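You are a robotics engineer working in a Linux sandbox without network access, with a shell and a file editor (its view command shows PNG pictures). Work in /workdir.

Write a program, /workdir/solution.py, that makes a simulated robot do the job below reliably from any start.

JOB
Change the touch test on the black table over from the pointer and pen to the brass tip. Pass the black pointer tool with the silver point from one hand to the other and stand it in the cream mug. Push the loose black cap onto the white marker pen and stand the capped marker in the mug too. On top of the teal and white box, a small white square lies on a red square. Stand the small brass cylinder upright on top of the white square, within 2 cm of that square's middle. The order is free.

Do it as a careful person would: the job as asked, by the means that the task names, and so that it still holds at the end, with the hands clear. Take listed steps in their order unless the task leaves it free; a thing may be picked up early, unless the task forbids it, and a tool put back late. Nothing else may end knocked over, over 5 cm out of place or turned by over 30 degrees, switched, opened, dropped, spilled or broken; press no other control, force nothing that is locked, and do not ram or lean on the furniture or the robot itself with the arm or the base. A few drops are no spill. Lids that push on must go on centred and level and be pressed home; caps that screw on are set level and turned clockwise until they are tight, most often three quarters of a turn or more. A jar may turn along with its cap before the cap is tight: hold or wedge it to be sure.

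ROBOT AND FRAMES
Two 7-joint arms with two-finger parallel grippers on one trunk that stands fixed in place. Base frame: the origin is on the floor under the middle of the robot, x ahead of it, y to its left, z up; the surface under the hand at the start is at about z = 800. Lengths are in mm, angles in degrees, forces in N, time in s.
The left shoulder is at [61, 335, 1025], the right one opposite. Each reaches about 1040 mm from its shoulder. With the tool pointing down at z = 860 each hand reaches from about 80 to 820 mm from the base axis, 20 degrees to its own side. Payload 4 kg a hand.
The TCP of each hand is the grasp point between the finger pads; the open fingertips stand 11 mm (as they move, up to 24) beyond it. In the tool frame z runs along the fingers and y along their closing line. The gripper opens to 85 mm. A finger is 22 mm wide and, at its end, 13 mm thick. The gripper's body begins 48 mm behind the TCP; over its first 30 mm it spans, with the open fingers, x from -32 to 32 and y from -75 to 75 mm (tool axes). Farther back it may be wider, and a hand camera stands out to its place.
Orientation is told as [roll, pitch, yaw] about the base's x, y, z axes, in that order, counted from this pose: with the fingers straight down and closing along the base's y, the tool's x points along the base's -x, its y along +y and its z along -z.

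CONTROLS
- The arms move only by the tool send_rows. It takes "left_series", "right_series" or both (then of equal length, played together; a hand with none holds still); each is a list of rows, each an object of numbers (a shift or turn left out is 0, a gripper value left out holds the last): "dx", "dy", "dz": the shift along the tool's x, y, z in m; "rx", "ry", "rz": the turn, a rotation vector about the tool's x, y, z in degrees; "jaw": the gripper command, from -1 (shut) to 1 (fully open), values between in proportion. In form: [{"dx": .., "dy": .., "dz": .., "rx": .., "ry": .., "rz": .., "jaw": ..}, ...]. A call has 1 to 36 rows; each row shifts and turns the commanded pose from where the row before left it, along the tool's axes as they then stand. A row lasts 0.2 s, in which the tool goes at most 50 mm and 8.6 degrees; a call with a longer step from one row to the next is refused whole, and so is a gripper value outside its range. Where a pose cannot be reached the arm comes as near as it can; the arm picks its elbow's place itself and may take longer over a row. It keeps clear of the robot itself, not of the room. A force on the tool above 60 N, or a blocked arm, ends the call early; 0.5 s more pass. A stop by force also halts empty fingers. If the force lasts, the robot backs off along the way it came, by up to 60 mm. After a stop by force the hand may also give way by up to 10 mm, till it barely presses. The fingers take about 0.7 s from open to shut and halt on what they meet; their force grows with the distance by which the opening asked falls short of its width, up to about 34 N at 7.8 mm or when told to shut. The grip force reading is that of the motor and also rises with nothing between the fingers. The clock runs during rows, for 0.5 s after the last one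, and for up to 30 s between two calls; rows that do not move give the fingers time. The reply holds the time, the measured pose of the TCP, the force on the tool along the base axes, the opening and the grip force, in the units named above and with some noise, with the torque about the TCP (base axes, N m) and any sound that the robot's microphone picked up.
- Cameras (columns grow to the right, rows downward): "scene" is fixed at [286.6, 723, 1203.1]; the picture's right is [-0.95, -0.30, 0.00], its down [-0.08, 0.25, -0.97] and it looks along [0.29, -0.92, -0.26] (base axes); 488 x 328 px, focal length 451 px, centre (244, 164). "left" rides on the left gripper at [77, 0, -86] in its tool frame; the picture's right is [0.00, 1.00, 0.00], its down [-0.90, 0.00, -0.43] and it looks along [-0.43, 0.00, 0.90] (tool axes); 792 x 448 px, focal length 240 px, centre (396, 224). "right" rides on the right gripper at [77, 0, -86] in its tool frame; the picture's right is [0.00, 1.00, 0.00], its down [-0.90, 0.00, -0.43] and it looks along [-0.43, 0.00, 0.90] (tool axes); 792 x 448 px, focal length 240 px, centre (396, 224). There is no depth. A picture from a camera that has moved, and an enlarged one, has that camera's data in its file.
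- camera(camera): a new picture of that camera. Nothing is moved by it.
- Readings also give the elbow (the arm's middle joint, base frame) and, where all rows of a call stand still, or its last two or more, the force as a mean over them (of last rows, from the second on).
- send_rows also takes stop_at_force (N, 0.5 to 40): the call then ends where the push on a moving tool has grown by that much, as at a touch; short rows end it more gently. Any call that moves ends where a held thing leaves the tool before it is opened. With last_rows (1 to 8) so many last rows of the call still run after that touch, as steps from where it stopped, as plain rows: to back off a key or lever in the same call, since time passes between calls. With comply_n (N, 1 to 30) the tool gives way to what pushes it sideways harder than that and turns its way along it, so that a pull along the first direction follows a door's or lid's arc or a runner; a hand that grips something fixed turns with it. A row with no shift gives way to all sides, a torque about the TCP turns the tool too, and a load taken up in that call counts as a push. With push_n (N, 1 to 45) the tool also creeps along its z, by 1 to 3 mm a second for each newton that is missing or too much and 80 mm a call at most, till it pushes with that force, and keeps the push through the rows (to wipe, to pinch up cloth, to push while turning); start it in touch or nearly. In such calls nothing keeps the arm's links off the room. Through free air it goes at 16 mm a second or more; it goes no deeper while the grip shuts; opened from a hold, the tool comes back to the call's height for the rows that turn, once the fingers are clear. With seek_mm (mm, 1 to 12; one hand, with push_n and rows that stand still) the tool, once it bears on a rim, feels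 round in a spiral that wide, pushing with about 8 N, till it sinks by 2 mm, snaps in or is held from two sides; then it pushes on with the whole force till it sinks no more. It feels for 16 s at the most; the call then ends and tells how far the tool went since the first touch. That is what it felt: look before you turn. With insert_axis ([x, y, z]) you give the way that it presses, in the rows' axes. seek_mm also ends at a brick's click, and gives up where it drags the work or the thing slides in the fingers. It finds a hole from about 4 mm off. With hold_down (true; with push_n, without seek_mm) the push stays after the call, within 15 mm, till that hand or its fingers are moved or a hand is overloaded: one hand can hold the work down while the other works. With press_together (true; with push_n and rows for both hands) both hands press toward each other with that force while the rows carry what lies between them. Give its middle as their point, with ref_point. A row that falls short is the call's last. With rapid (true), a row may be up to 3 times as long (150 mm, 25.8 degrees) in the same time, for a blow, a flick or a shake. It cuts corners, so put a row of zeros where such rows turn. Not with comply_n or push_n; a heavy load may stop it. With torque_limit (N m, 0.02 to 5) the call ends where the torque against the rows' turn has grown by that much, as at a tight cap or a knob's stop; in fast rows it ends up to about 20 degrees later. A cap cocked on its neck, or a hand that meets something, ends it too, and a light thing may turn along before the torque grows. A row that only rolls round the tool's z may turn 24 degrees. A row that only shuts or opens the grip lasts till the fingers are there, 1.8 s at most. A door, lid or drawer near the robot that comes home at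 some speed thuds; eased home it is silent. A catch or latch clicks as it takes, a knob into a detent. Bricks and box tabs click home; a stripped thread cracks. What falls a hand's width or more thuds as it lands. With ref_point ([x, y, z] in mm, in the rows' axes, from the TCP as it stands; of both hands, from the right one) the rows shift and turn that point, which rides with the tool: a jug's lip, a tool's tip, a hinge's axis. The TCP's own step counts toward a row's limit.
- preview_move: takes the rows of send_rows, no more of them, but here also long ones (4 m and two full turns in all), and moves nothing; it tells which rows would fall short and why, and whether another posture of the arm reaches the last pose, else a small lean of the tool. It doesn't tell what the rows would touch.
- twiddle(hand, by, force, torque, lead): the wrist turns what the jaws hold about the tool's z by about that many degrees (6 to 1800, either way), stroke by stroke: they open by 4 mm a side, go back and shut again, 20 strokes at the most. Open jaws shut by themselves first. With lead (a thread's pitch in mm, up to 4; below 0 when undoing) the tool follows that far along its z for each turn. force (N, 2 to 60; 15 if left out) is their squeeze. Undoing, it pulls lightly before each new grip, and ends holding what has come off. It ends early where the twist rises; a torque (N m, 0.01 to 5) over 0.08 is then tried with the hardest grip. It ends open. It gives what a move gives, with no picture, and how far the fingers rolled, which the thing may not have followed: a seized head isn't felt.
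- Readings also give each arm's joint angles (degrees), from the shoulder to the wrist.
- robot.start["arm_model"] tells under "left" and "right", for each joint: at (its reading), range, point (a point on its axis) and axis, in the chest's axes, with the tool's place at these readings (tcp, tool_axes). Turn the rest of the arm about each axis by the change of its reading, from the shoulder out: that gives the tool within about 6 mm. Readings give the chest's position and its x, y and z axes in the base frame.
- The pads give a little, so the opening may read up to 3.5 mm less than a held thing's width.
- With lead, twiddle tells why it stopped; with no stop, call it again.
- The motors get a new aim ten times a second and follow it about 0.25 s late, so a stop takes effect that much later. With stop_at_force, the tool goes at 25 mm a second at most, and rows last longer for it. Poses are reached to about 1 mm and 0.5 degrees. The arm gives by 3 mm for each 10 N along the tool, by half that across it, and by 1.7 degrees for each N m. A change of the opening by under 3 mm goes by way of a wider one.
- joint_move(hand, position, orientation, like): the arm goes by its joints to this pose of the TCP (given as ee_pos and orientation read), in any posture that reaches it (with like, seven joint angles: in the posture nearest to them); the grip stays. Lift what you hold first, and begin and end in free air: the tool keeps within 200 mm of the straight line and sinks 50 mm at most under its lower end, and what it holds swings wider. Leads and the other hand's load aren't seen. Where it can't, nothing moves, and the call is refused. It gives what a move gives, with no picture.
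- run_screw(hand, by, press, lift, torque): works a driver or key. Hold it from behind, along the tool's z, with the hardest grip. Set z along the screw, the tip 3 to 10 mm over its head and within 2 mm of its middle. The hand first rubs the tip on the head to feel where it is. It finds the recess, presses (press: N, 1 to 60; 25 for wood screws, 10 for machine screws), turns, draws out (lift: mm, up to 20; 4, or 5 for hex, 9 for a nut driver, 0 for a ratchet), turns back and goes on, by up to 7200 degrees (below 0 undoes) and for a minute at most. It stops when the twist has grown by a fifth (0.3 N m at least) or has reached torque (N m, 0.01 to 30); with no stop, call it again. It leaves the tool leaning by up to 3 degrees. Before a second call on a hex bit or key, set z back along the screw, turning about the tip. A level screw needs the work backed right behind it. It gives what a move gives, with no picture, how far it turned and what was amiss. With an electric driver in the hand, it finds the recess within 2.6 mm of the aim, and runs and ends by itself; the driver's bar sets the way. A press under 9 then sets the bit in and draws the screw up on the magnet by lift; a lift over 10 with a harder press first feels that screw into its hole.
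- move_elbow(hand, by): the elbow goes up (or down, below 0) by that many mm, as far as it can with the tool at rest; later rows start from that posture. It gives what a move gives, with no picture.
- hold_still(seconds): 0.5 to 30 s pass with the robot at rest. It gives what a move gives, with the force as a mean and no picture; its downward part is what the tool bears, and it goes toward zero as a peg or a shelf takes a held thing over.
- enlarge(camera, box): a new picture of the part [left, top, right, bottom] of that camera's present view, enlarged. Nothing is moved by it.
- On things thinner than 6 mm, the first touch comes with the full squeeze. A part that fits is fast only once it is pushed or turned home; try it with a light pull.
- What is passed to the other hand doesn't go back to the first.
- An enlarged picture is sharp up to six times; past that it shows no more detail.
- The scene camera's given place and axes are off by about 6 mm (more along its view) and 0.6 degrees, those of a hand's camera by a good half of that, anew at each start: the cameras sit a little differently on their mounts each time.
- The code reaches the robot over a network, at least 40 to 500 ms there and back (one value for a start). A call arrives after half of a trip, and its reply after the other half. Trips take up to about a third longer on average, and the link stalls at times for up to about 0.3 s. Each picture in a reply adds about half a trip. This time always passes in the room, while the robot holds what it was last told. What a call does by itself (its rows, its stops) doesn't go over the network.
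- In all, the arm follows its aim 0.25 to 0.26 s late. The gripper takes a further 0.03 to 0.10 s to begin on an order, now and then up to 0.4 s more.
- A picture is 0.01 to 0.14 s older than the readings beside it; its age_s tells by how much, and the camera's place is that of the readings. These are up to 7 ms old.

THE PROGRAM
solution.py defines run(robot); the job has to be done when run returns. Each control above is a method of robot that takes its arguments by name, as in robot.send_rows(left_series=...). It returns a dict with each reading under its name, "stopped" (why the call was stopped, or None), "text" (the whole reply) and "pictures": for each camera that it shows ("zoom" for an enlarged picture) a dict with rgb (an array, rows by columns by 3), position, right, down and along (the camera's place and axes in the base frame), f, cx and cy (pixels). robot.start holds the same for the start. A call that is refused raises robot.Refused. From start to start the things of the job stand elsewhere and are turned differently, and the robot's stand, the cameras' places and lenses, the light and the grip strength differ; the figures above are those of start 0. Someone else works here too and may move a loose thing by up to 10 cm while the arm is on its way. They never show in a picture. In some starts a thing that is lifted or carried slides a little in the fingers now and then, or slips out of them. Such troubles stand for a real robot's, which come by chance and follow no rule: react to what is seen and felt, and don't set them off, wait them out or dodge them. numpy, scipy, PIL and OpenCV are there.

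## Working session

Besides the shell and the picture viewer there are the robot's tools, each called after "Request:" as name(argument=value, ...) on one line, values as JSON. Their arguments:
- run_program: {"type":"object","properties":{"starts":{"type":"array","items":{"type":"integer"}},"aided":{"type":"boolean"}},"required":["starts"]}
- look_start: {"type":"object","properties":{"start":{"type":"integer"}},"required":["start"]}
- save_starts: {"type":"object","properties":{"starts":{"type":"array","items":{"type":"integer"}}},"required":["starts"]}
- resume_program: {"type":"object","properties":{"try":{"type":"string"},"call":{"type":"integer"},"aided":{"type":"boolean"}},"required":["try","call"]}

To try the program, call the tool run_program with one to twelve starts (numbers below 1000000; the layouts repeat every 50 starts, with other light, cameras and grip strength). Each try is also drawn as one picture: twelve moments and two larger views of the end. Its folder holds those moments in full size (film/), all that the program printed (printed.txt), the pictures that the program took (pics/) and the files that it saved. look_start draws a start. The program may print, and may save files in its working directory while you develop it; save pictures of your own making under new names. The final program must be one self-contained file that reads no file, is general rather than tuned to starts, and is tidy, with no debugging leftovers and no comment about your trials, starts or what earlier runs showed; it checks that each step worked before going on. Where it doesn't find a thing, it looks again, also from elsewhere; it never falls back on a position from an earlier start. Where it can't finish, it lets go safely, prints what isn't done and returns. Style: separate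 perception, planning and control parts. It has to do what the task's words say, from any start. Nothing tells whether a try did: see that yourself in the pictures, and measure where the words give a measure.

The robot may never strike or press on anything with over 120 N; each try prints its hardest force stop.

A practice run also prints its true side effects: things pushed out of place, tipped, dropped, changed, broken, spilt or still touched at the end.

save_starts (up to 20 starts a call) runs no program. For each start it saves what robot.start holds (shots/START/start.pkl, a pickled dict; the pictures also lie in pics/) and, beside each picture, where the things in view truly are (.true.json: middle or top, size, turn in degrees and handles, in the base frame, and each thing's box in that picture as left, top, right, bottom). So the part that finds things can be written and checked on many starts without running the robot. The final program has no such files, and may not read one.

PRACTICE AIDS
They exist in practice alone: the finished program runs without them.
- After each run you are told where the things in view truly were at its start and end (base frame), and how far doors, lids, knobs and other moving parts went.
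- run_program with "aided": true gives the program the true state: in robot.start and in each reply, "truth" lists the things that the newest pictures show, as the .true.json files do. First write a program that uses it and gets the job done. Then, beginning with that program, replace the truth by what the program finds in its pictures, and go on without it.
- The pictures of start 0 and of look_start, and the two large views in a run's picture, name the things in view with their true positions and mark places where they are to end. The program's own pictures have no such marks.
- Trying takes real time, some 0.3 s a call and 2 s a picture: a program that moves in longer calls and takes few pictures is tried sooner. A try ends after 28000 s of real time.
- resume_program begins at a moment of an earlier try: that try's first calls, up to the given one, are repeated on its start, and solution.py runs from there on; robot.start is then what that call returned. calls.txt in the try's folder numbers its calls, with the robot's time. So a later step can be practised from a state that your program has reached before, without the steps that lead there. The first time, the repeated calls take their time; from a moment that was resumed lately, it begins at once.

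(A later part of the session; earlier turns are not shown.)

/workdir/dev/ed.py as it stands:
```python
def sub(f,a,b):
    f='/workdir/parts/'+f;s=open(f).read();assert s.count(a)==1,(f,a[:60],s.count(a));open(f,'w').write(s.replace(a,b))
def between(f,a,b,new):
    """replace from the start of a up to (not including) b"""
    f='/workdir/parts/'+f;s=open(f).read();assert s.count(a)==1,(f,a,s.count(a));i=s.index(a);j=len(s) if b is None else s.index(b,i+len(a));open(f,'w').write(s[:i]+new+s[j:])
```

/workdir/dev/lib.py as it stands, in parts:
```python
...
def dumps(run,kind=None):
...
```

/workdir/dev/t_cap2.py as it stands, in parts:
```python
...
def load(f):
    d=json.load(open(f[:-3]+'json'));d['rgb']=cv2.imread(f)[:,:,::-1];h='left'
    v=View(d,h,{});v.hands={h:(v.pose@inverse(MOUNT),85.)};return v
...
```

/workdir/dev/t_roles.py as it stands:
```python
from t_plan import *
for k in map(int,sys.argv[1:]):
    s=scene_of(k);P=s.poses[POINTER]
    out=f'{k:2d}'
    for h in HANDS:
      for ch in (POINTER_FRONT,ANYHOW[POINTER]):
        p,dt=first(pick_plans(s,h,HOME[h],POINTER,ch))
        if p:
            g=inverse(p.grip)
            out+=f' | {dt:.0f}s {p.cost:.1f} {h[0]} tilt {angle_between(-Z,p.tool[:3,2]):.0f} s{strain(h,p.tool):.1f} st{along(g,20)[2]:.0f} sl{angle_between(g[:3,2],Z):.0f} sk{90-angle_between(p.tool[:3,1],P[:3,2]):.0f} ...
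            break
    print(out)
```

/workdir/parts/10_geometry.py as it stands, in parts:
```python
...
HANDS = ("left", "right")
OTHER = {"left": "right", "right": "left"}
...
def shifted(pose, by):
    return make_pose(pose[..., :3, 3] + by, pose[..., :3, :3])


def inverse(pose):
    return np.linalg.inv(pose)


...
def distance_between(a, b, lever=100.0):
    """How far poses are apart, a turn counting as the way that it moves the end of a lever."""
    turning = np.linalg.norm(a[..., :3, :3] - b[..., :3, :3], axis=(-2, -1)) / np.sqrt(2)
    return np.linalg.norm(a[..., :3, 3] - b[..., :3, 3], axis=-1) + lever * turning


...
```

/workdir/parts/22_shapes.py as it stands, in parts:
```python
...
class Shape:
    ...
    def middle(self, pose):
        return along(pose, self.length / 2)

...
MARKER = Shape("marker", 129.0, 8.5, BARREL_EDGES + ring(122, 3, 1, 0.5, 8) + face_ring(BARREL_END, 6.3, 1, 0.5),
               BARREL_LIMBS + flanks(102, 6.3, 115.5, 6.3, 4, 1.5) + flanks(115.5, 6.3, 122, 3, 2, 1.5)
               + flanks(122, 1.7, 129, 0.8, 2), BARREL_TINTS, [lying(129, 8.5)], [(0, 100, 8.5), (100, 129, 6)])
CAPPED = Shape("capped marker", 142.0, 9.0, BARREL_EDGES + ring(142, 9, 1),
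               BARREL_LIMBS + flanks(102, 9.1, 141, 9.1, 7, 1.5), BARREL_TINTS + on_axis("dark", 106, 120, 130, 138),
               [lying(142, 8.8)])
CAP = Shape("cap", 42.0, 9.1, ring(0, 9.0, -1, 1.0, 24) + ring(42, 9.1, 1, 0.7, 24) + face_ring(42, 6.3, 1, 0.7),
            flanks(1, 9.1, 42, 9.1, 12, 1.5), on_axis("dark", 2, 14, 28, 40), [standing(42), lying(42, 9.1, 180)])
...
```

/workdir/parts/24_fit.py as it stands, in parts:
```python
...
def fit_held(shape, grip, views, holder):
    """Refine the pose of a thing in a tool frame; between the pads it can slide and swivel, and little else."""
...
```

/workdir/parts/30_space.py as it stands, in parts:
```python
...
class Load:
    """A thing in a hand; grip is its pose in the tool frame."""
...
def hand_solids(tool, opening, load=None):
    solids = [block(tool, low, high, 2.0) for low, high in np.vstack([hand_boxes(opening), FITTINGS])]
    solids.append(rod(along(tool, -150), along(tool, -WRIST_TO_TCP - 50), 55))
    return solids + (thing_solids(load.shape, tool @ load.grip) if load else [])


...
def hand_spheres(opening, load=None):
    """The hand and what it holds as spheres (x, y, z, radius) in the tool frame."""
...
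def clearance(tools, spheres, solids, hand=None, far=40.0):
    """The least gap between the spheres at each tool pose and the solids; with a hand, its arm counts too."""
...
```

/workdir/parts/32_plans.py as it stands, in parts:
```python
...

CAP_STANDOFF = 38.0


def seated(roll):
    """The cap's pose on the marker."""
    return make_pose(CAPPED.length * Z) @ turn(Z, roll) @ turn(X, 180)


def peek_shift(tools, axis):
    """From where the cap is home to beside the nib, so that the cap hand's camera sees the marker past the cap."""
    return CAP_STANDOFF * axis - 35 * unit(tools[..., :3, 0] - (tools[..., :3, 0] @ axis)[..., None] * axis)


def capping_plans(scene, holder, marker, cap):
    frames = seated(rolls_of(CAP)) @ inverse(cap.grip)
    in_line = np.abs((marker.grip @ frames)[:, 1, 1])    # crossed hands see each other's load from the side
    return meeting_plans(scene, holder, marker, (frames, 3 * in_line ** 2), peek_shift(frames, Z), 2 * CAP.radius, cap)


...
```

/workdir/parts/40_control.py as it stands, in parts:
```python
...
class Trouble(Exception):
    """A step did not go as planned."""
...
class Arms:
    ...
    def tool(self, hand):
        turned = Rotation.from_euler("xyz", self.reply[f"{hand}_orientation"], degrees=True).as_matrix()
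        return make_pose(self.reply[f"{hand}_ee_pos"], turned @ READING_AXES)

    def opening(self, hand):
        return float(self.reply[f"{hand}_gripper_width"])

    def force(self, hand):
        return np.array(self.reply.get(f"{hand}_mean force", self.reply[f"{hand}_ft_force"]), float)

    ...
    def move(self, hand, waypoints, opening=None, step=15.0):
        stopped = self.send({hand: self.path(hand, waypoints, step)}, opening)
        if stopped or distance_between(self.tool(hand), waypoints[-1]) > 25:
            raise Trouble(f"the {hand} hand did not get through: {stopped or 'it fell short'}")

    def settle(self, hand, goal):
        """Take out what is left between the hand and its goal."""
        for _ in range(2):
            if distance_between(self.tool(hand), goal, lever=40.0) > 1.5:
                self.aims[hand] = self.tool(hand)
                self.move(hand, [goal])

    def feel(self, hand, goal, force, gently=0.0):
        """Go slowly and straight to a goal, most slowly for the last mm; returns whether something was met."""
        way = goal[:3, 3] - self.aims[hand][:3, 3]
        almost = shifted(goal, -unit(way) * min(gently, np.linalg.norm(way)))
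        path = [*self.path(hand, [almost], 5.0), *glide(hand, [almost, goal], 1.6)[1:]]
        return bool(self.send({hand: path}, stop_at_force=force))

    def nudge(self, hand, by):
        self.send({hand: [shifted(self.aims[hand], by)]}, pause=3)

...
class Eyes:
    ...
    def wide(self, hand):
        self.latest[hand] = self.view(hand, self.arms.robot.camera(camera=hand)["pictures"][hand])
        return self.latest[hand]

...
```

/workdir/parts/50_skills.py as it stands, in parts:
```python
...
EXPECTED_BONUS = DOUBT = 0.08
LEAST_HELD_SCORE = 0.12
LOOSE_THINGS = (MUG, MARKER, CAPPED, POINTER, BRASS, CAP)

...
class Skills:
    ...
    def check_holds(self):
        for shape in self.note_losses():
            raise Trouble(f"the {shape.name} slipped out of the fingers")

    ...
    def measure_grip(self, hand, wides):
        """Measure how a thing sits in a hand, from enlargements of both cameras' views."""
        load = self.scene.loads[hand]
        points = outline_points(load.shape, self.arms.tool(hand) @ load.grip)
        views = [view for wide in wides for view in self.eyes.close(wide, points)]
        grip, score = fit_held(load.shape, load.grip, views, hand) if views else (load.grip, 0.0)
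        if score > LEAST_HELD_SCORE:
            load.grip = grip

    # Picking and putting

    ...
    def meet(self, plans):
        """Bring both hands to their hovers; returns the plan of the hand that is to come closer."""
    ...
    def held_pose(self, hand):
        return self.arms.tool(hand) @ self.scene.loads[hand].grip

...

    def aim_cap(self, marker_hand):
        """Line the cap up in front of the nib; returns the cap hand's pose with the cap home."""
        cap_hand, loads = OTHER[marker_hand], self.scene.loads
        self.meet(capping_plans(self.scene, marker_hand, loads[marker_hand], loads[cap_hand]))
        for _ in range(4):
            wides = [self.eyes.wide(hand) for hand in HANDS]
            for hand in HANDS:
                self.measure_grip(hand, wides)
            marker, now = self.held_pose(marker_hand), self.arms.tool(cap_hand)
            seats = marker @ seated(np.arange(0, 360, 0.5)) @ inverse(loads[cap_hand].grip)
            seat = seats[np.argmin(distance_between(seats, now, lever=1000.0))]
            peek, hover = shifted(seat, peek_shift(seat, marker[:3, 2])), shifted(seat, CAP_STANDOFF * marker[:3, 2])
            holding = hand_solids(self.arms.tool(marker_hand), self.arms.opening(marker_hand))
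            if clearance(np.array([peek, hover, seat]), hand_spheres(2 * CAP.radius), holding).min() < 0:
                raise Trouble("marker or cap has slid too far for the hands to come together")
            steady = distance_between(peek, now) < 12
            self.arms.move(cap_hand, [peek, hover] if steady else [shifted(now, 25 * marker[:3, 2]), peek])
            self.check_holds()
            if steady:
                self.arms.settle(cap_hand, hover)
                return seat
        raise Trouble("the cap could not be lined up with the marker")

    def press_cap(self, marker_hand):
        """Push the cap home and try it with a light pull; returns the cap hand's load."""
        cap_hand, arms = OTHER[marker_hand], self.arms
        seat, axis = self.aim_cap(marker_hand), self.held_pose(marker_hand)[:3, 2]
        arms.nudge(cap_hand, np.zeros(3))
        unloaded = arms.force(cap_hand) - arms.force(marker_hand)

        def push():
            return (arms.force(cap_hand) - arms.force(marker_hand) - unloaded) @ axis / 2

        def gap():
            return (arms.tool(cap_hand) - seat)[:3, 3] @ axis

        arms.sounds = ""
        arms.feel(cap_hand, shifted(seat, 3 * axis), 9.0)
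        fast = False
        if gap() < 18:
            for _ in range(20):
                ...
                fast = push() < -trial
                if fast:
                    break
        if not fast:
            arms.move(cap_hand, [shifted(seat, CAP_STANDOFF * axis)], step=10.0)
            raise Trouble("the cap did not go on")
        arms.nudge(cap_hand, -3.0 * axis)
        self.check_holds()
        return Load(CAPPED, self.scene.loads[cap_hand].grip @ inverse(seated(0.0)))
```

```bash
cd /workdir/dev && (python3 t_roles.py $(seq 0 14) > o1.txt 2>&1 & python3 t_roles.py $(seq 15 29) > o2.txt 2>&1; wait); cat o1.txt o2.txt; cat t_plan.py | head -20
```

```text
 0 | 0s 5.1 l tilt 50 s0.8 st45 sl40 sk24 ln0 o64 gap6 | 0s 3.1 r tilt 13 s0.7 st48 sl80 sk12 ln8 o56 gap8
 1 | 0s 5.4 l tilt 41 s0.9 st49 sl130 sk-36 ln-8 o76 gap6
 2 | 0s 6.4 l tilt 31 s1.0 st56 sl120 sk-47 ln-8 o85 gap4
 3 | 0s 3.7 l tilt 40 s0.8 st55 sl50 sk-24 ln0 o64 gap40 | 0s 2.2 r tilt 30 s0.6 st48 sl60 sk0 ln0 o48 gap40
 4 | 0s 3.7 l tilt 40 s0.7 st57 sl130 sk24 ln-0 o64 gap8 | 0s 2.7 r tilt 40 s0.7 st57 sl130 sk12 ln-0 o56 gap16
 5 | 0s 0.7 l tilt 0 s0.1 st56 sl90 sk0 ln-0 o48 gap16 | 0s 0.5 r tilt 0 s0.0 st56 sl90 sk0 ln0 o48 gap16
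 6 | 0s 4.6 l tilt 31 s0.4 st48 sl60 sk36 ln-8 o76 gap6 | 0s 2.0 r tilt 30 s0.6 st56 sl120 sk12 ln-0 o56 gap40
 7 | 0s 1.8 l tilt 30 s0.1 st56 sl60 sk-12 ln0 o56 gap25 | 0s 1.3 r tilt 20 s0.1 st56 sl70 sk0 ln0 o48 gap28
 8 | 0s 5.5 l tilt 41 s0.9 st57 sl130 sk-47 ln-8 o85 gap29 | 0s 5.1 r tilt 41 s1.0 st54 sl50 sk-24 ln8 o64 gap7
 9 | 0s 3.8 r tilt 50 s0.7 st59 sl140 sk24 ln-0 o64 gap22
10 | 0s 3.0 l tilt 31 s0.6 st57 sl120 sk-24 ln-8 o64 gap19 | 0s 5.7 r tilt 50 s1.0 st52 sl40 sk-36 ln8 o76 gap26
11 | 0s 1.1 l tilt 10 s0.0 st56 sl100 sk0 ln-0 o48 gap13 | 0s 0.8 r tilt 0 s0.2 st56 sl90 sk0 ln0 o48 gap13
12 | 2s 5.9 l tilt 13 s0.6 st56 sl80 sk47 ln-8 o85 gap3 | 1s 5.4 r tilt 21 s0.7 st56 sl70 sk36 ln-8 o76 gap0
13 | 0s 3.8 l tilt 40 s0.6 st55 sl50 sk12 ln0 o56 gap5 | 0s 5.0 r tilt 41 s1.0 st55 sl50 sk36 ln-8 o76 gap22
14 | 0s 3.1 l tilt 21 s0.8 st55 sl70 sk12 ln-8 o56 gap15 | 0s 2.9 r tilt 30 s1.0 st56 sl120 sk24 ln-0 o64 gap40
15 | 0s 0.9 l tilt 0 s0.2 st56 sl90 sk0 ln-0 o48 gap40 | 0s 0.4 r tilt 0 s0.0 st56 sl90 sk0 ln0 o48 gap40
16 | 0s 1.7 l tilt 0 s0.2 st56 sl90 sk12 ln0 o56 gap7 | 0s 1.4 r tilt 0 s0.0 st56 sl90 sk12 ln0 o56 gap7
17 | 0s 3.0 l tilt 30 s0.2 st48 sl120 sk-12 ln-0 o56 gap2 | 0s 2.9 r tilt 21 s0.6 st57 sl110 sk-12 ln-8 o56 gap8
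18 | 1s 5.8 l tilt 41 s1.0 st46 sl50 sk36 ln-8 o76 gap7 | 0s 2.7 r tilt 10 s0.7 st48 sl100 sk0 ln-0 o48 gap3
19 | 1s 4.0 l tilt 41 s0.1 st60 sl130 sk-12 ln-8 o56 gap3 | 1s 3.5 r tilt 31 s0.0 st57 sl120 sk-24 ln-8 o64 gap3
20 | 0s 2.2 l tilt 40 s0.4 st57 sl130 sk0 ln-0 o48 gap22 | 0s 2.4 r tilt 30 s0.9 st56 sl120 sk-12 ln-0 o56 gap38
21 | 1s 6.6 l tilt 25 s1.0 st57 sl110 sk-34 ln-16 o76 gap5 | 0s 4.3 r tilt 31 s1.0 st56 sl60 sk-36 ln8 o76 gap18
22 | 0s 1.3 l tilt 10 s0.3 st56 sl80 sk0 ln0 o48 gap24 | 0s 1.1 r tilt 10 s0.2 st56 sl80 sk0 ln0 o48 gap24
23 | 0s 2.9 l tilt 30 s0.5 st48 sl60 sk0 ln0 o48 gap6 | 0s 1.9 r tilt 30 s0.0 st48 sl60 sk12 ln0 o56 gap15
24 | 0s 5.5 l tilt 41 s0.9 st57 sl130 sk-47 ln-8 o85 gap29 | 0s 4.8 r tilt 41 s0.8 st55 sl50 sk-36 ln8 o76 gap35
25 | 0s 1.5 l tilt 20 s0.2 st56 sl70 sk0 ln0 o48 gap40 | 0s 1.6 r tilt 10 s0.4 st56 sl80 sk12 ln0 o56 gap40
26 | 0s 3.8 l tilt 50 s0.7 st59 sl140 sk24 ln-0 o64 gap40 | 0s 2.3 r tilt 40 s0.6 st57 sl130 sk0 ln-0 o48 gap40
27 | 1s 7.8 l tilt 19 s0.9 st56 sl80 sk46 ln-16 o85 gap0 | 0s 2.9 r tilt 40 s0.9 st57 sl130 sk0 ln-0 o48 gap13
28 | 0s 2.9 l tilt 40 s1.0 st57 sl130 sk12 ln-0 o56 gap40 | 0s 2.4 r tilt 40 s0.6 st57 sl130 sk0 ln-0 o48 gap40
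29 | 0s 1.8 l tilt 8 s0.3 st56 sl90 sk12 ln-8 o56 gap13 | 0s 1.1 r tilt 10 s0.0 st56 sl80 sk-12 ln0 o56 gap13
from lib import *
import json
def truth(k):
    T={}
    for f in glob.glob(f'/workdir/shots/{k}/pics/*.true.json'):
        d=json.load(open(f))
        for t in (d if isinstance(d,list) else d.get('things',d)): T[t['name']]=t
    return T
def scene_of(k):
    T=truth(k);s=Scene()
    for sh in(POINTER,MARKER,CAP,BRASS,MUG):
        xy,yaw=true_xy(sh,T)
        s.poses[sh]=make_pose((*xy,800))@turn(Z,yaw)@sh.rests[0].pose
        if sh is MUG:s.handle=yaw
    m=true_xy(MARKER,T)[0]
    s.poses[BOX]=make_pose((m[0]+81,m[1]+353,880))@turn(Z,-1);s.poses[WHITE_SQUARE]=make_pose((m[0]+68,m[1]+326,897))
    return s
def desc(hand,t):
    z=t[:3,2];return f'[{hand[0]} tilt {angle_between(-Z,z):.0f} az {bearing(z):.0f} tw {twist_of(hand,t):.0f} s {strain(hand,t):.1f}]'
def first(g):
```

```bash
cd /workdir/dev && timeout 560 python3 t_cover.py
```

```text
pointer mug any 0.92 left 0.67 right 0.92 24
capped marker mug any 0.96 left 0.62 right 0.96 9
brass cylinder box any 0.96 left 0.92 right 0.96 31
pointer moved any 1.0 left 0.88 right 1.0 19
marker moved any 1.0 left 1.0 right 1.0 10
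brass cylinder moved any 0.88 left 0.88 right 0.83 18
cap moved any 1.0 left 1.0 right 1.0 9
```

```bash
cd /workdir/dev && cat > e1.py <<'E'
from ed import *
sub('32_plans.py','CAP_STANDOFF = 38.0\n','CAP_STANDOFF, PEEK_DEPTH = 38.0, 32.0\n')
sub('32_plans.py','''    """From where the cap is home to beside the nib, so that the cap hand's camera sees the marker past the cap."""''',
'''    """From where the cap is home to ahead of the nib and aside; PEEK_DEPTH farther in, both cameras see both things."""''')
between('50_skills.py','    def aim_cap(',None,'''    def aim_cap(self, marker_hand):
        """Line the cap up in front of the nib; returns the cap hand's pose with the cap home."""
        cap_hand, loads, arms = OTHER[marker_hand], self.scene.loads, self.arms
        self.meet(capping_plans(self.scene, marker_hand, loads[marker_hand], loads[cap_hand]))
        for _ in range(4):
            before = arms.tool(cap_hand)
            arms.feel(cap_hand, shifted(before, -PEEK_DEPTH * self.held_pose(marker_hand)[:3, 2]), 4.0)
            self.check_holds()
            wides = [self.eyes.wide(hand) for hand in HANDS]
            measured = [self.measure_grip(hand, wides) for hand in HANDS]
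            marker = self.held_pose(marker_hand)
            seats = marker @ seated(np.arange(0, 360, 0.5)) @ inverse(loads[cap_hand].grip)
            seat = seats[np.argmin(distance_between(seats, before, lever=1000.0))]
            peek, hover = shifted(seat, peek_shift(seat, marker[:3, 2])), shifted(seat, CAP_STANDOFF * marker[:3, 2])
            holding = hand_solids(arms.tool(marker_hand), arms.opening(marker_hand))
            fitting = clearance(np.array([peek, hover, seat]), hand_spheres(2 * CAP.radius), holding).min() > 0
            steady = distance_between(peek, before) < 15
            arms.move(cap_hand, [before] + fitting * ([peek, hover] if steady else [peek]))
            self.check_holds()
            if not (fitting and all(measured)):
                raise Trouble("marker or cap has slid too far in the fingers")
            if steady:
                arms.settle(cap_hand, hover)
                return seat
        raise Trouble("the cap could not be lined up with the marker")

    def press_cap(self, marker_hand):
        """Push the cap home, giving way sideways, and try it with a light pull; returns the cap hand's load."""
        cap_hand, arms = OTHER[marker_hand], self.arms
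        seat, axis = self.aim_cap(marker_hand), self.held_pose(marker_hand)[:3, 2]
        arms.nudge(cap_hand, np.zeros(3))
        unloaded, home = arms.force(cap_hand) - arms.force(marker_hand), seat - arms.tool(marker_hand)

        def reaction():
            return (arms.force(cap_hand) - arms.force(marker_hand) - unloaded) / 2

        def gap():
            return (arms.tool(cap_hand) - arms.tool(marker_hand) - home)[:3, 3] @ axis

        def advance(distance):
            sideways = reaction() - (reaction() @ axis) * axis
            arms.nudge(cap_hand, GIVE * sideways - distance * axis)
            self.check_holds()

        arms.sounds = ""
        arms.feel(cap_hand, shifted(seat, 3 * axis), 6.0)
        fast = False
        if gap() < 25:
            for _ in range(26):
                if reaction() @ axis > 30 or gap() < -12 or "snap" in arms.sounds:
                    break
                advance(3.0)
            trial = 3.0 if "snap" in arms.sounds else 8.0
            for _ in range(14):
                advance(-max(0.6 * reaction() @ axis, 2.0))
                fast = reaction() @ axis < -trial
                if fast:
                    break
        if not fast:
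            arms.move(cap_hand, [shifted(arms.tool(cap_hand), (CAP_STANDOFF - gap()) * axis)], step=10.0)
            raise Trouble("the cap did not go on")
        advance(3.0)
        cap = arms.tool(cap_hand) @ self.scene.loads[cap_hand].grip
        return Load(CAPPED, inverse(arms.tool(cap_hand)) @ cap @ inverse(seated(0.0)))

''')
sub('50_skills.py','''        cap = arms.tool(cap_hand) @ self.scene.loads[cap_hand].grip
        return Load(CAPPED, inverse(arms.tool(cap_hand)) @ cap @ inverse(seated(0.0)))
''','''        return Load(CAPPED, self.scene.loads[cap_hand].grip @ inverse(seated(0.0)))
''')
sub('50_skills.py','''        """Measure how a thing sits in a hand, from enlargements of both cameras' views."""''','''        """Measure how a thing sits in a hand, from enlargements of both cameras' views; returns whether it was seen."""''')
sub('50_skills.py','''            load.grip = grip
''','''            load.grip = grip
        return score > LEAST_HELD_SCORE
''')
sub('50_skills.py','LEAST_HELD_SCORE = 0.12\n','LEAST_HELD_SCORE = 0.15\nGIVE = 0.7    # mm that a hand steps aside for each newton that pushes it sideways\n')
E
python3 e1.py; python3 - <<'E'
from lib import *
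for d in dumps('011_start9','held'):
    if d['shape'] is MARKER: print(d['n'],round(fit_held(MARKER,d['grip'],d['views'],d['holder'])[1],2))
for d in dumps('016_start0','held'):
    if d['shape'] is CAP:
        g,s=fit_held(CAP,d['grip'],d['views'],d['holder']);print(d['n'],round(s,2),np.linalg.norm(CAP.middle(d['views'][0].hands[d['holder']][0]@g)-d['truth']['centre']).round(1))
E
```

```text
93 0.11
135 0.16
177 0.1
218 0.08
260 0.17
372 0.4
140 0.5 1.8
147 0.54 0.7
154 0.36 19.4
222 0.38 0.9
355 0.53 1.0
362 0.57 0.7
404 0.53 0.6
411 0.29 12.0
418 0.47 0.5
425 0.57 0.6
467 0.71 0.8
474 0.61 0.9
```

```bash
cd /workdir; ls; ls dev parts; wc -l parts/*; cat dev/build.sh
```

```text
dev
parts
pics
runs
shots
solution.py
start0
dev:
build.sh
cal.pkl
cam.py
cap.pkl
debug.py
e1.py
ed.py
head.py
lg.sh
lib.py
m1.png
m2.png
mont.py
o1.txt
o2.txt
parts_012
parts_016
parts_old
s_cap.py
s_probe.py
s_prof.py
t_cal.py
t_cap.py
t_cap2.py
t_cover.py
t_cover2.py
t_det.py
t_dim.py
t_far.py
t_held.py
t_held2.py
t_held3.py
t_l2.py
t_mug.py
t_mug2.py
t_plan.py
t_plan2.py
t_prop.py
t_roles.py
t_speed.py
t_sq.py
t_top.py
t_x.py
t_x2.py
tab.py
v_held.py
v_lay.py
v_mug.py
v_x.py

parts:
00_head.py
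10_geometry.py
20_view.py
22_shapes.py
24_fit.py
30_space.py
32_plans.py
40_control.py
50_skills.py
60_job.py
    20 parts/00_head.py
   125 parts/10_geometry.py
   154 parts/20_view.py
   161 parts/22_shapes.py
   257 parts/24_fit.py
   203 parts/30_space.py
   327 parts/32_plans.py
   143 parts/40_control.py
   496 parts/50_skills.py
   226 parts/60_job.py
  2112 total
#!/bin/bash
cd /workdir
if [ "$1" = final ]; then cat parts/*.py > solution.py; else cat parts/*.py dev/debug.py $1 > solution.py; fi
python3 -m pyflakes solution.py 2>/dev/null | head; python3 -c "import ast;ast.parse(open('solution.py').read())"; wc -l solution.py
```

```bash
cd /workdir; cat parts/00_head.py parts/10_geometry.py parts/20_view.py
```

```text
"""Change the touch test over from pointer and pen to the brass tip.

The brass cylinder is stood on the white square, the pointer is passed from hand to hand
and stood in the mug, and the marker is capped between the two hands and stood in the mug.

The file has five parts: geometry, perception, planning, control and the job itself.
Lengths are in mm and angles in degrees; poses are 4 x 4 matrices in the base frame.
"""
import copy
import functools
import heapq
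import itertools
from dataclasses import dataclass

import cv2
import numpy as np
from scipy import fft, signal
from scipy.optimize import least_squares
from scipy.spatial.transform import Rotation

# ======================================================================================
# Geometry
# ======================================================================================

HANDS = ("left", "right")
OTHER = {"left": "right", "right": "left"}
SIDE = {"left": 1.0, "right": -1.0}
X, Y, Z = np.eye(3)
TABLE_Z = 800.0
FULL_OPENING = 85.0
CAMERA_PLACE = np.array([77.0, 0.0, -86.0])  # in the tool frame
SIGHT = np.array([-0.24, 0.0, 0.97])         # a line of sight that passes well clear of the fingers
READING_AXES = np.diag([-1.0, 1.0, -1.0])    # the tool's axes at orientation [0, 0, 0]
WORKING_AXES = np.diag([1.0, -1.0, -1.0])    # fingers down, camera on the far side


def unit(v):
    v = np.asarray(v, float)
    return v / np.maximum(np.linalg.norm(v, axis=-1, keepdims=True), 1e-9)


def heading(angle):
    """Level unit vector(s) at this angle from the base's x."""
    a = np.radians(angle)
    return np.stack([np.cos(a), np.sin(a), np.zeros_like(a)], -1)


def bearing(v):
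    return np.degrees(np.arctan2(v[..., 1], v[..., 0]))


def angle_between(a, b):
    return np.degrees(np.arccos(np.clip(np.sum(unit(a) * unit(b), -1), -1.0, 1.0)))


def wrap(angle):
    return (angle + 180.0) % 360.0 - 180.0


def make_pose(position=(0.0, 0.0, 0.0), axes=np.eye(3)):
    """Pose(s) from position(s) and axes; leading dimensions are broadcast."""
    position, axes = np.asarray(position, float), np.asarray(axes, float)
    pose = np.zeros(np.broadcast_shapes(position.shape[:-1], axes.shape[:-2]) + (4, 4))
    pose[..., :3, :3], pose[..., :3, 3], pose[..., 3, 3] = axes, position, 1.0
    return pose


def rotation(vector):
    vector = np.asarray(vector, float)
    matrices = Rotation.from_rotvec(vector.reshape(-1, 3), degrees=True).as_matrix()
    return matrices.reshape(vector.shape[:-1] + (3, 3))


def turn(axis, angle):
    """Pose(s) that only turn about an axis through the origin."""
    return make_pose(axes=rotation(np.asarray(angle, float)[..., None] * axis))


def shifted(pose, by):
    return make_pose(pose[..., :3, 3] + by, pose[..., :3, :3])


def inverse(pose):
    return np.linalg.inv(pose)


def apply(pose, points):
    """Points (m x 3) in the frame of pose(s), taken to the outer frame."""
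    return np.asarray(points, float) @ np.swapaxes(pose[..., :3, :3], -1, -2) + pose[..., None, :3, 3]


def along(pose, distance):
    """The point that lies this far along a pose's z."""
    return pose[..., :3, 3] + pose[..., :3, 2] * distance


def turned_about(pose, point, vector):
    """Pose(s) turned by rotation vector(s) about a point."""
    return shifted(make_pose(axes=rotation(vector)) @ shifted(pose, -point), point)


def distance_between(a, b, lever=100.0):
    """How far poses are apart, a turn counting as the way that it moves the end of a lever."""
    turning = np.linalg.norm(a[..., :3, :3] - b[..., :3, :3], axis=(-2, -1)) / np.sqrt(2)
    return np.linalg.norm(a[..., :3, 3] - b[..., :3, 3], axis=-1) + lever * turning


def grid(*values):
    """All combinations of the given values, one flat array for each."""
    return [g.ravel() for g in np.meshgrid(*[np.asarray(v, float) for v in values], indexing="ij")]


def swing(direction):
    """Rotation vector of the shortest turn from straight down to this direction."""
    return unit(np.cross(-Z, direction)) * angle_between(-Z, direction)[..., None]


def tool_pose(position, tilt, azimuth, twist):
    """Tool leaning by tilt so that it points toward azimuth, its camera toward twist."""
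    lean = rotation(np.asarray(tilt, float)[..., None] * np.cross(heading(azimuth), Z))
    return make_pose(position, lean @ rotation(np.asarray(twist, float)[..., None] * Z) @ WORKING_AXES)


def fingertip(opening):
    """How far the fingertips stand beyond the TCP; they swing on a parallel linkage."""
    return np.sqrt(57.15 ** 2 - (opening / 2 - 6.2) ** 2) - 33.15


def hand_boxes(opening):
    """The hand as boxes (lowest corner, highest corner) in its tool frame, fingers first."""
    tip, half = fingertip(opening), opening / 2
    wide = max(64.0, half + 33)
    one_side = [((-11, half, tip - 38), (11, half + 13, tip)),
                ((-15, half, tip - 56), (15, half + 30, tip - 33)),
                ((-20, min(half, 8), -100), (20, wide, tip - 54))]
    boxes = []
    for low, high in one_side:
        boxes += [(low, high), ((low[0], -high[1], low[2]), (high[0], -low[1], high[2]))]
    return np.array(boxes + [((-32, -40, -80), (32, 40, -48)), ((-42, -45, -150), (42, 45, -80))], float)


def box_corners(low, high):
    return np.array(list(itertools.product(*zip(low, high))), float)


# ======================================================================================
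# Perception
# ======================================================================================

class View:
    """One picture with its camera, and where the hands were when it was taken."""

    def __init__(self, picture, hand, hands):
        self.rgb = np.ascontiguousarray(picture["rgb"], np.uint8)
        self.f, self.cx, self.cy = picture["f"], picture["cx"], picture["cy"]
        axes = np.column_stack([picture["right"], picture["down"], picture["along"]])
        self.given = make_pose(picture["position"], Rotation.from_matrix(axes).as_matrix())
        self.hand, self.hands = hand, hands
        self._edges = {}
        self.correct(np.eye(4))

    def correct(self, mount_error):
        self.pose = self.given @ mount_error
        self.eye = self.pose[:3, 3]
        self._depth = None

    def project(self, points):
        """Pixel indices of points; those behind the camera land far outside the picture."""
        p = (points - self.eye) @ self.pose[:3, :3]
        depth = np.maximum(p[..., 2:], 1e-2)
        return (self.f * p[..., :2] / depth + (self.cx - 0.5, self.cy - 0.5)).astype(np.float32)

    def on_level(self, pixels, z):
        """Where the rays through these pixels meet the height z."""
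        flat = (np.asarray(pixels, float) + 0.5 - (self.cx, self.cy)) / self.f
        rays = np.concatenate([flat, np.ones_like(flat[..., :1])], -1) @ self.pose[:3, :3].T
        return self.eye + rays * (z - self.eye[2]) / rays[..., 2:]

    def pixel_size(self, point):
        return max(self.depth_of(point), 1.0) / self.f

    def edges(self, level, sharp):
        """The edge field at a scale that is halved this many times; thin lines survive in it."""
        if (level, sharp) not in self._edges:
            if level > 1:
                field = 1.4 * cv2.pyrDown(self.edges(level - 1, sharp))
            else:
                field = edge_field(cv2.pyrDown(self.rgb) if level else self.rgb, sharp)
            self._edges[level, sharp] = field
        return self._edges[level, sharp]

    def depth_of(self, points):
        return (points - self.eye) @ self.pose[:3, 2]

    def shows(self, points):
        """Whether points lie in the picture, neither hidden by a hand nor seen close against one."""
        if self._depth is None:
            self._depth = np.full(self.rgb.shape[:2], 1e4, np.float32)
            parts = [apply(tool, box_corners(low - 0.8, high + 0.8))
                     for tool, opening in self.hands.values() for low, high in hand_boxes(opening)]
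            for corners in sorted(parts, key=lambda part: -self.depth_of(part).mean()):
                depths = self.depth_of(corners)
                if np.sum(depths > 5) >= 3:
                    pixels = self.project(corners[depths > 5]).round().astype(np.int32)
                    cv2.fillConvexPoly(self._depth, cv2.convexHull(pixels), float(depths.mean()))
            self._depth[[0, 1, -2, -1]] = self._depth[:, [0, 1, -2, -1]] = 0
        return sample(self._depth, self.project(points), cv2.INTER_NEAREST) > np.abs(self.depth_of(points)) + 25


def sample(image, pixels, method=cv2.INTER_LINEAR):
    """Interpolated image values at pixel indices of any shape; zero outside."""
    flat = pixels.reshape(-1, 2)
    rows = np.concatenate([flat, np.zeros((-len(flat) % 256, 2), np.float32)]).reshape(-1, 256, 2)
    values = cv2.remap(image, rows, None, method)
    return values.reshape((-1,) + image.shape[2:])[:len(flat)].reshape(pixels.shape[:-1] + image.shape[2:])


def level_grid(area, z, step):
    """Points of a level map over area = (x0, x1, y0, y1); rows go along x, columns along y."""
    x, y = np.meshgrid(np.arange(area[0], area[1], step), np.arange(area[2], area[3], step), indexing="ij")
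    return np.stack([x, y, np.full(x.shape, z)], -1)


def blur(image, sigma):
    return cv2.GaussianBlur(image, (0, 0), sigma)


# --- calibration of the hand cameras on the table's mottling ---------------------------

def table_pattern(view, points):
    """The table's mottling as a level map, and where that map is valid."""
    pixels = view.project(points)
    grey = np.log(sample(view.rgb, pixels).astype(np.float32).mean(-1) + 10)
    valid = view.shows(points) & (grey < np.log(170))
    valid &= (view.eye[2] - points[..., 2]) > 0.55 * np.linalg.norm(points - view.eye, axis=-1)
    valid = cv2.erode(valid.astype(np.uint8), np.ones((5, 5), np.uint8))
    return np.clip(blur(grey, 1.0) - blur(grey, 4.0), -0.08, 0.08), valid


def window(image, i, j, half):
    return image[i - half:i + half + 1, j - half:j + half + 1]


def match_patches(first, second, reach, half=15):
    """Map indices of patches in the first pattern and of the same patches in the second."""
    (a, a_valid), (b, b_valid) = first, second
    both = cv2.erode(a_valid & b_valid, np.ones((2 * half + 1, 2 * half + 1), np.uint8))
    b_norms = np.sqrt(np.abs(cv2.boxFilter(b * b, -1, (2 * half + 1, 2 * half + 1), normalize=False)))
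    edge = half + reach
    matches = []
    for i in range(edge, a.shape[0] - edge, half + 5):
        for j in range(edge, a.shape[1] - edge, half + 5):
            if not both[i, j]:
                continue
            patch = window(a, i, j, half)
            likeness = (signal.fftconvolve(window(b, i, j, edge), patch[::-1, ::-1], "valid")
                        / (window(b_norms, i, j, reach) * np.linalg.norm(patch) + 1e-9))
            u, v = np.unravel_index(likeness.argmax(), likeness.shape)
            if likeness[u, v] > 0.65 and 0 < min(u, v) and max(u, v) < 2 * reach:
                du, dv = [(c[0] - c[2]) / (2 * (c[0] - 2 * c[1] + c[2]) - 1e-9)
                          for c in (likeness[u - 1:u + 2, v], likeness[u, v - 1:v + 2])]
                matches.append((i, j, i + u + du - reach, j + v + dv - reach))
    return np.array(matches).reshape(-1, 4)


def calibrate(views, area=(200, 950, -550, 350), step=1.5):
    """Mount errors of both hand cameras that make all views agree on the table's pattern."""
    points = level_grid(area, TABLE_Z, step)
    errors = np.zeros(12)

    def mounts(values):
        return {hand: make_pose(v[:3], rotation(v[3:])) for hand, v in zip(HANDS, values.reshape(2, 6))}

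    def set_mounts(values):
        poses = mounts(values)
        for view in views:
            view.correct(poses[view.hand])

    def pixels_of(view, indices):
        return view.project(points[0, 0] + step * np.pad(indices, ((0, 0), (0, 1))))

    def disagreement(values):
        set_mounts(values)
        gaps = [(a.on_level(pa, TABLE_Z) - b.on_level(pb, TABLE_Z))[:, :2].ravel() for a, pa, b, pb in pairs]
        return np.concatenate(gaps + [values / np.tile([20, 20, 20, 2, 2, 2], 2)])

    for reach in (12, 4):
        set_mounts(errors)
        patterns = [table_pattern(view, points) for view in views]
        pairs = []
        for (a, first), (b, second) in itertools.combinations(zip(views, patterns), 2):
            found = match_patches(first, second, reach)
            if len(found) >= 5:
                pairs.append((a, pixels_of(a, found[:, :2]), b, pixels_of(b, found[:, 2:])))
        errors = least_squares(disagreement, errors, loss="cauchy", f_scale=reach / 10, max_nfev=30).x
    set_mounts(errors)
    return mounts(errors)
```

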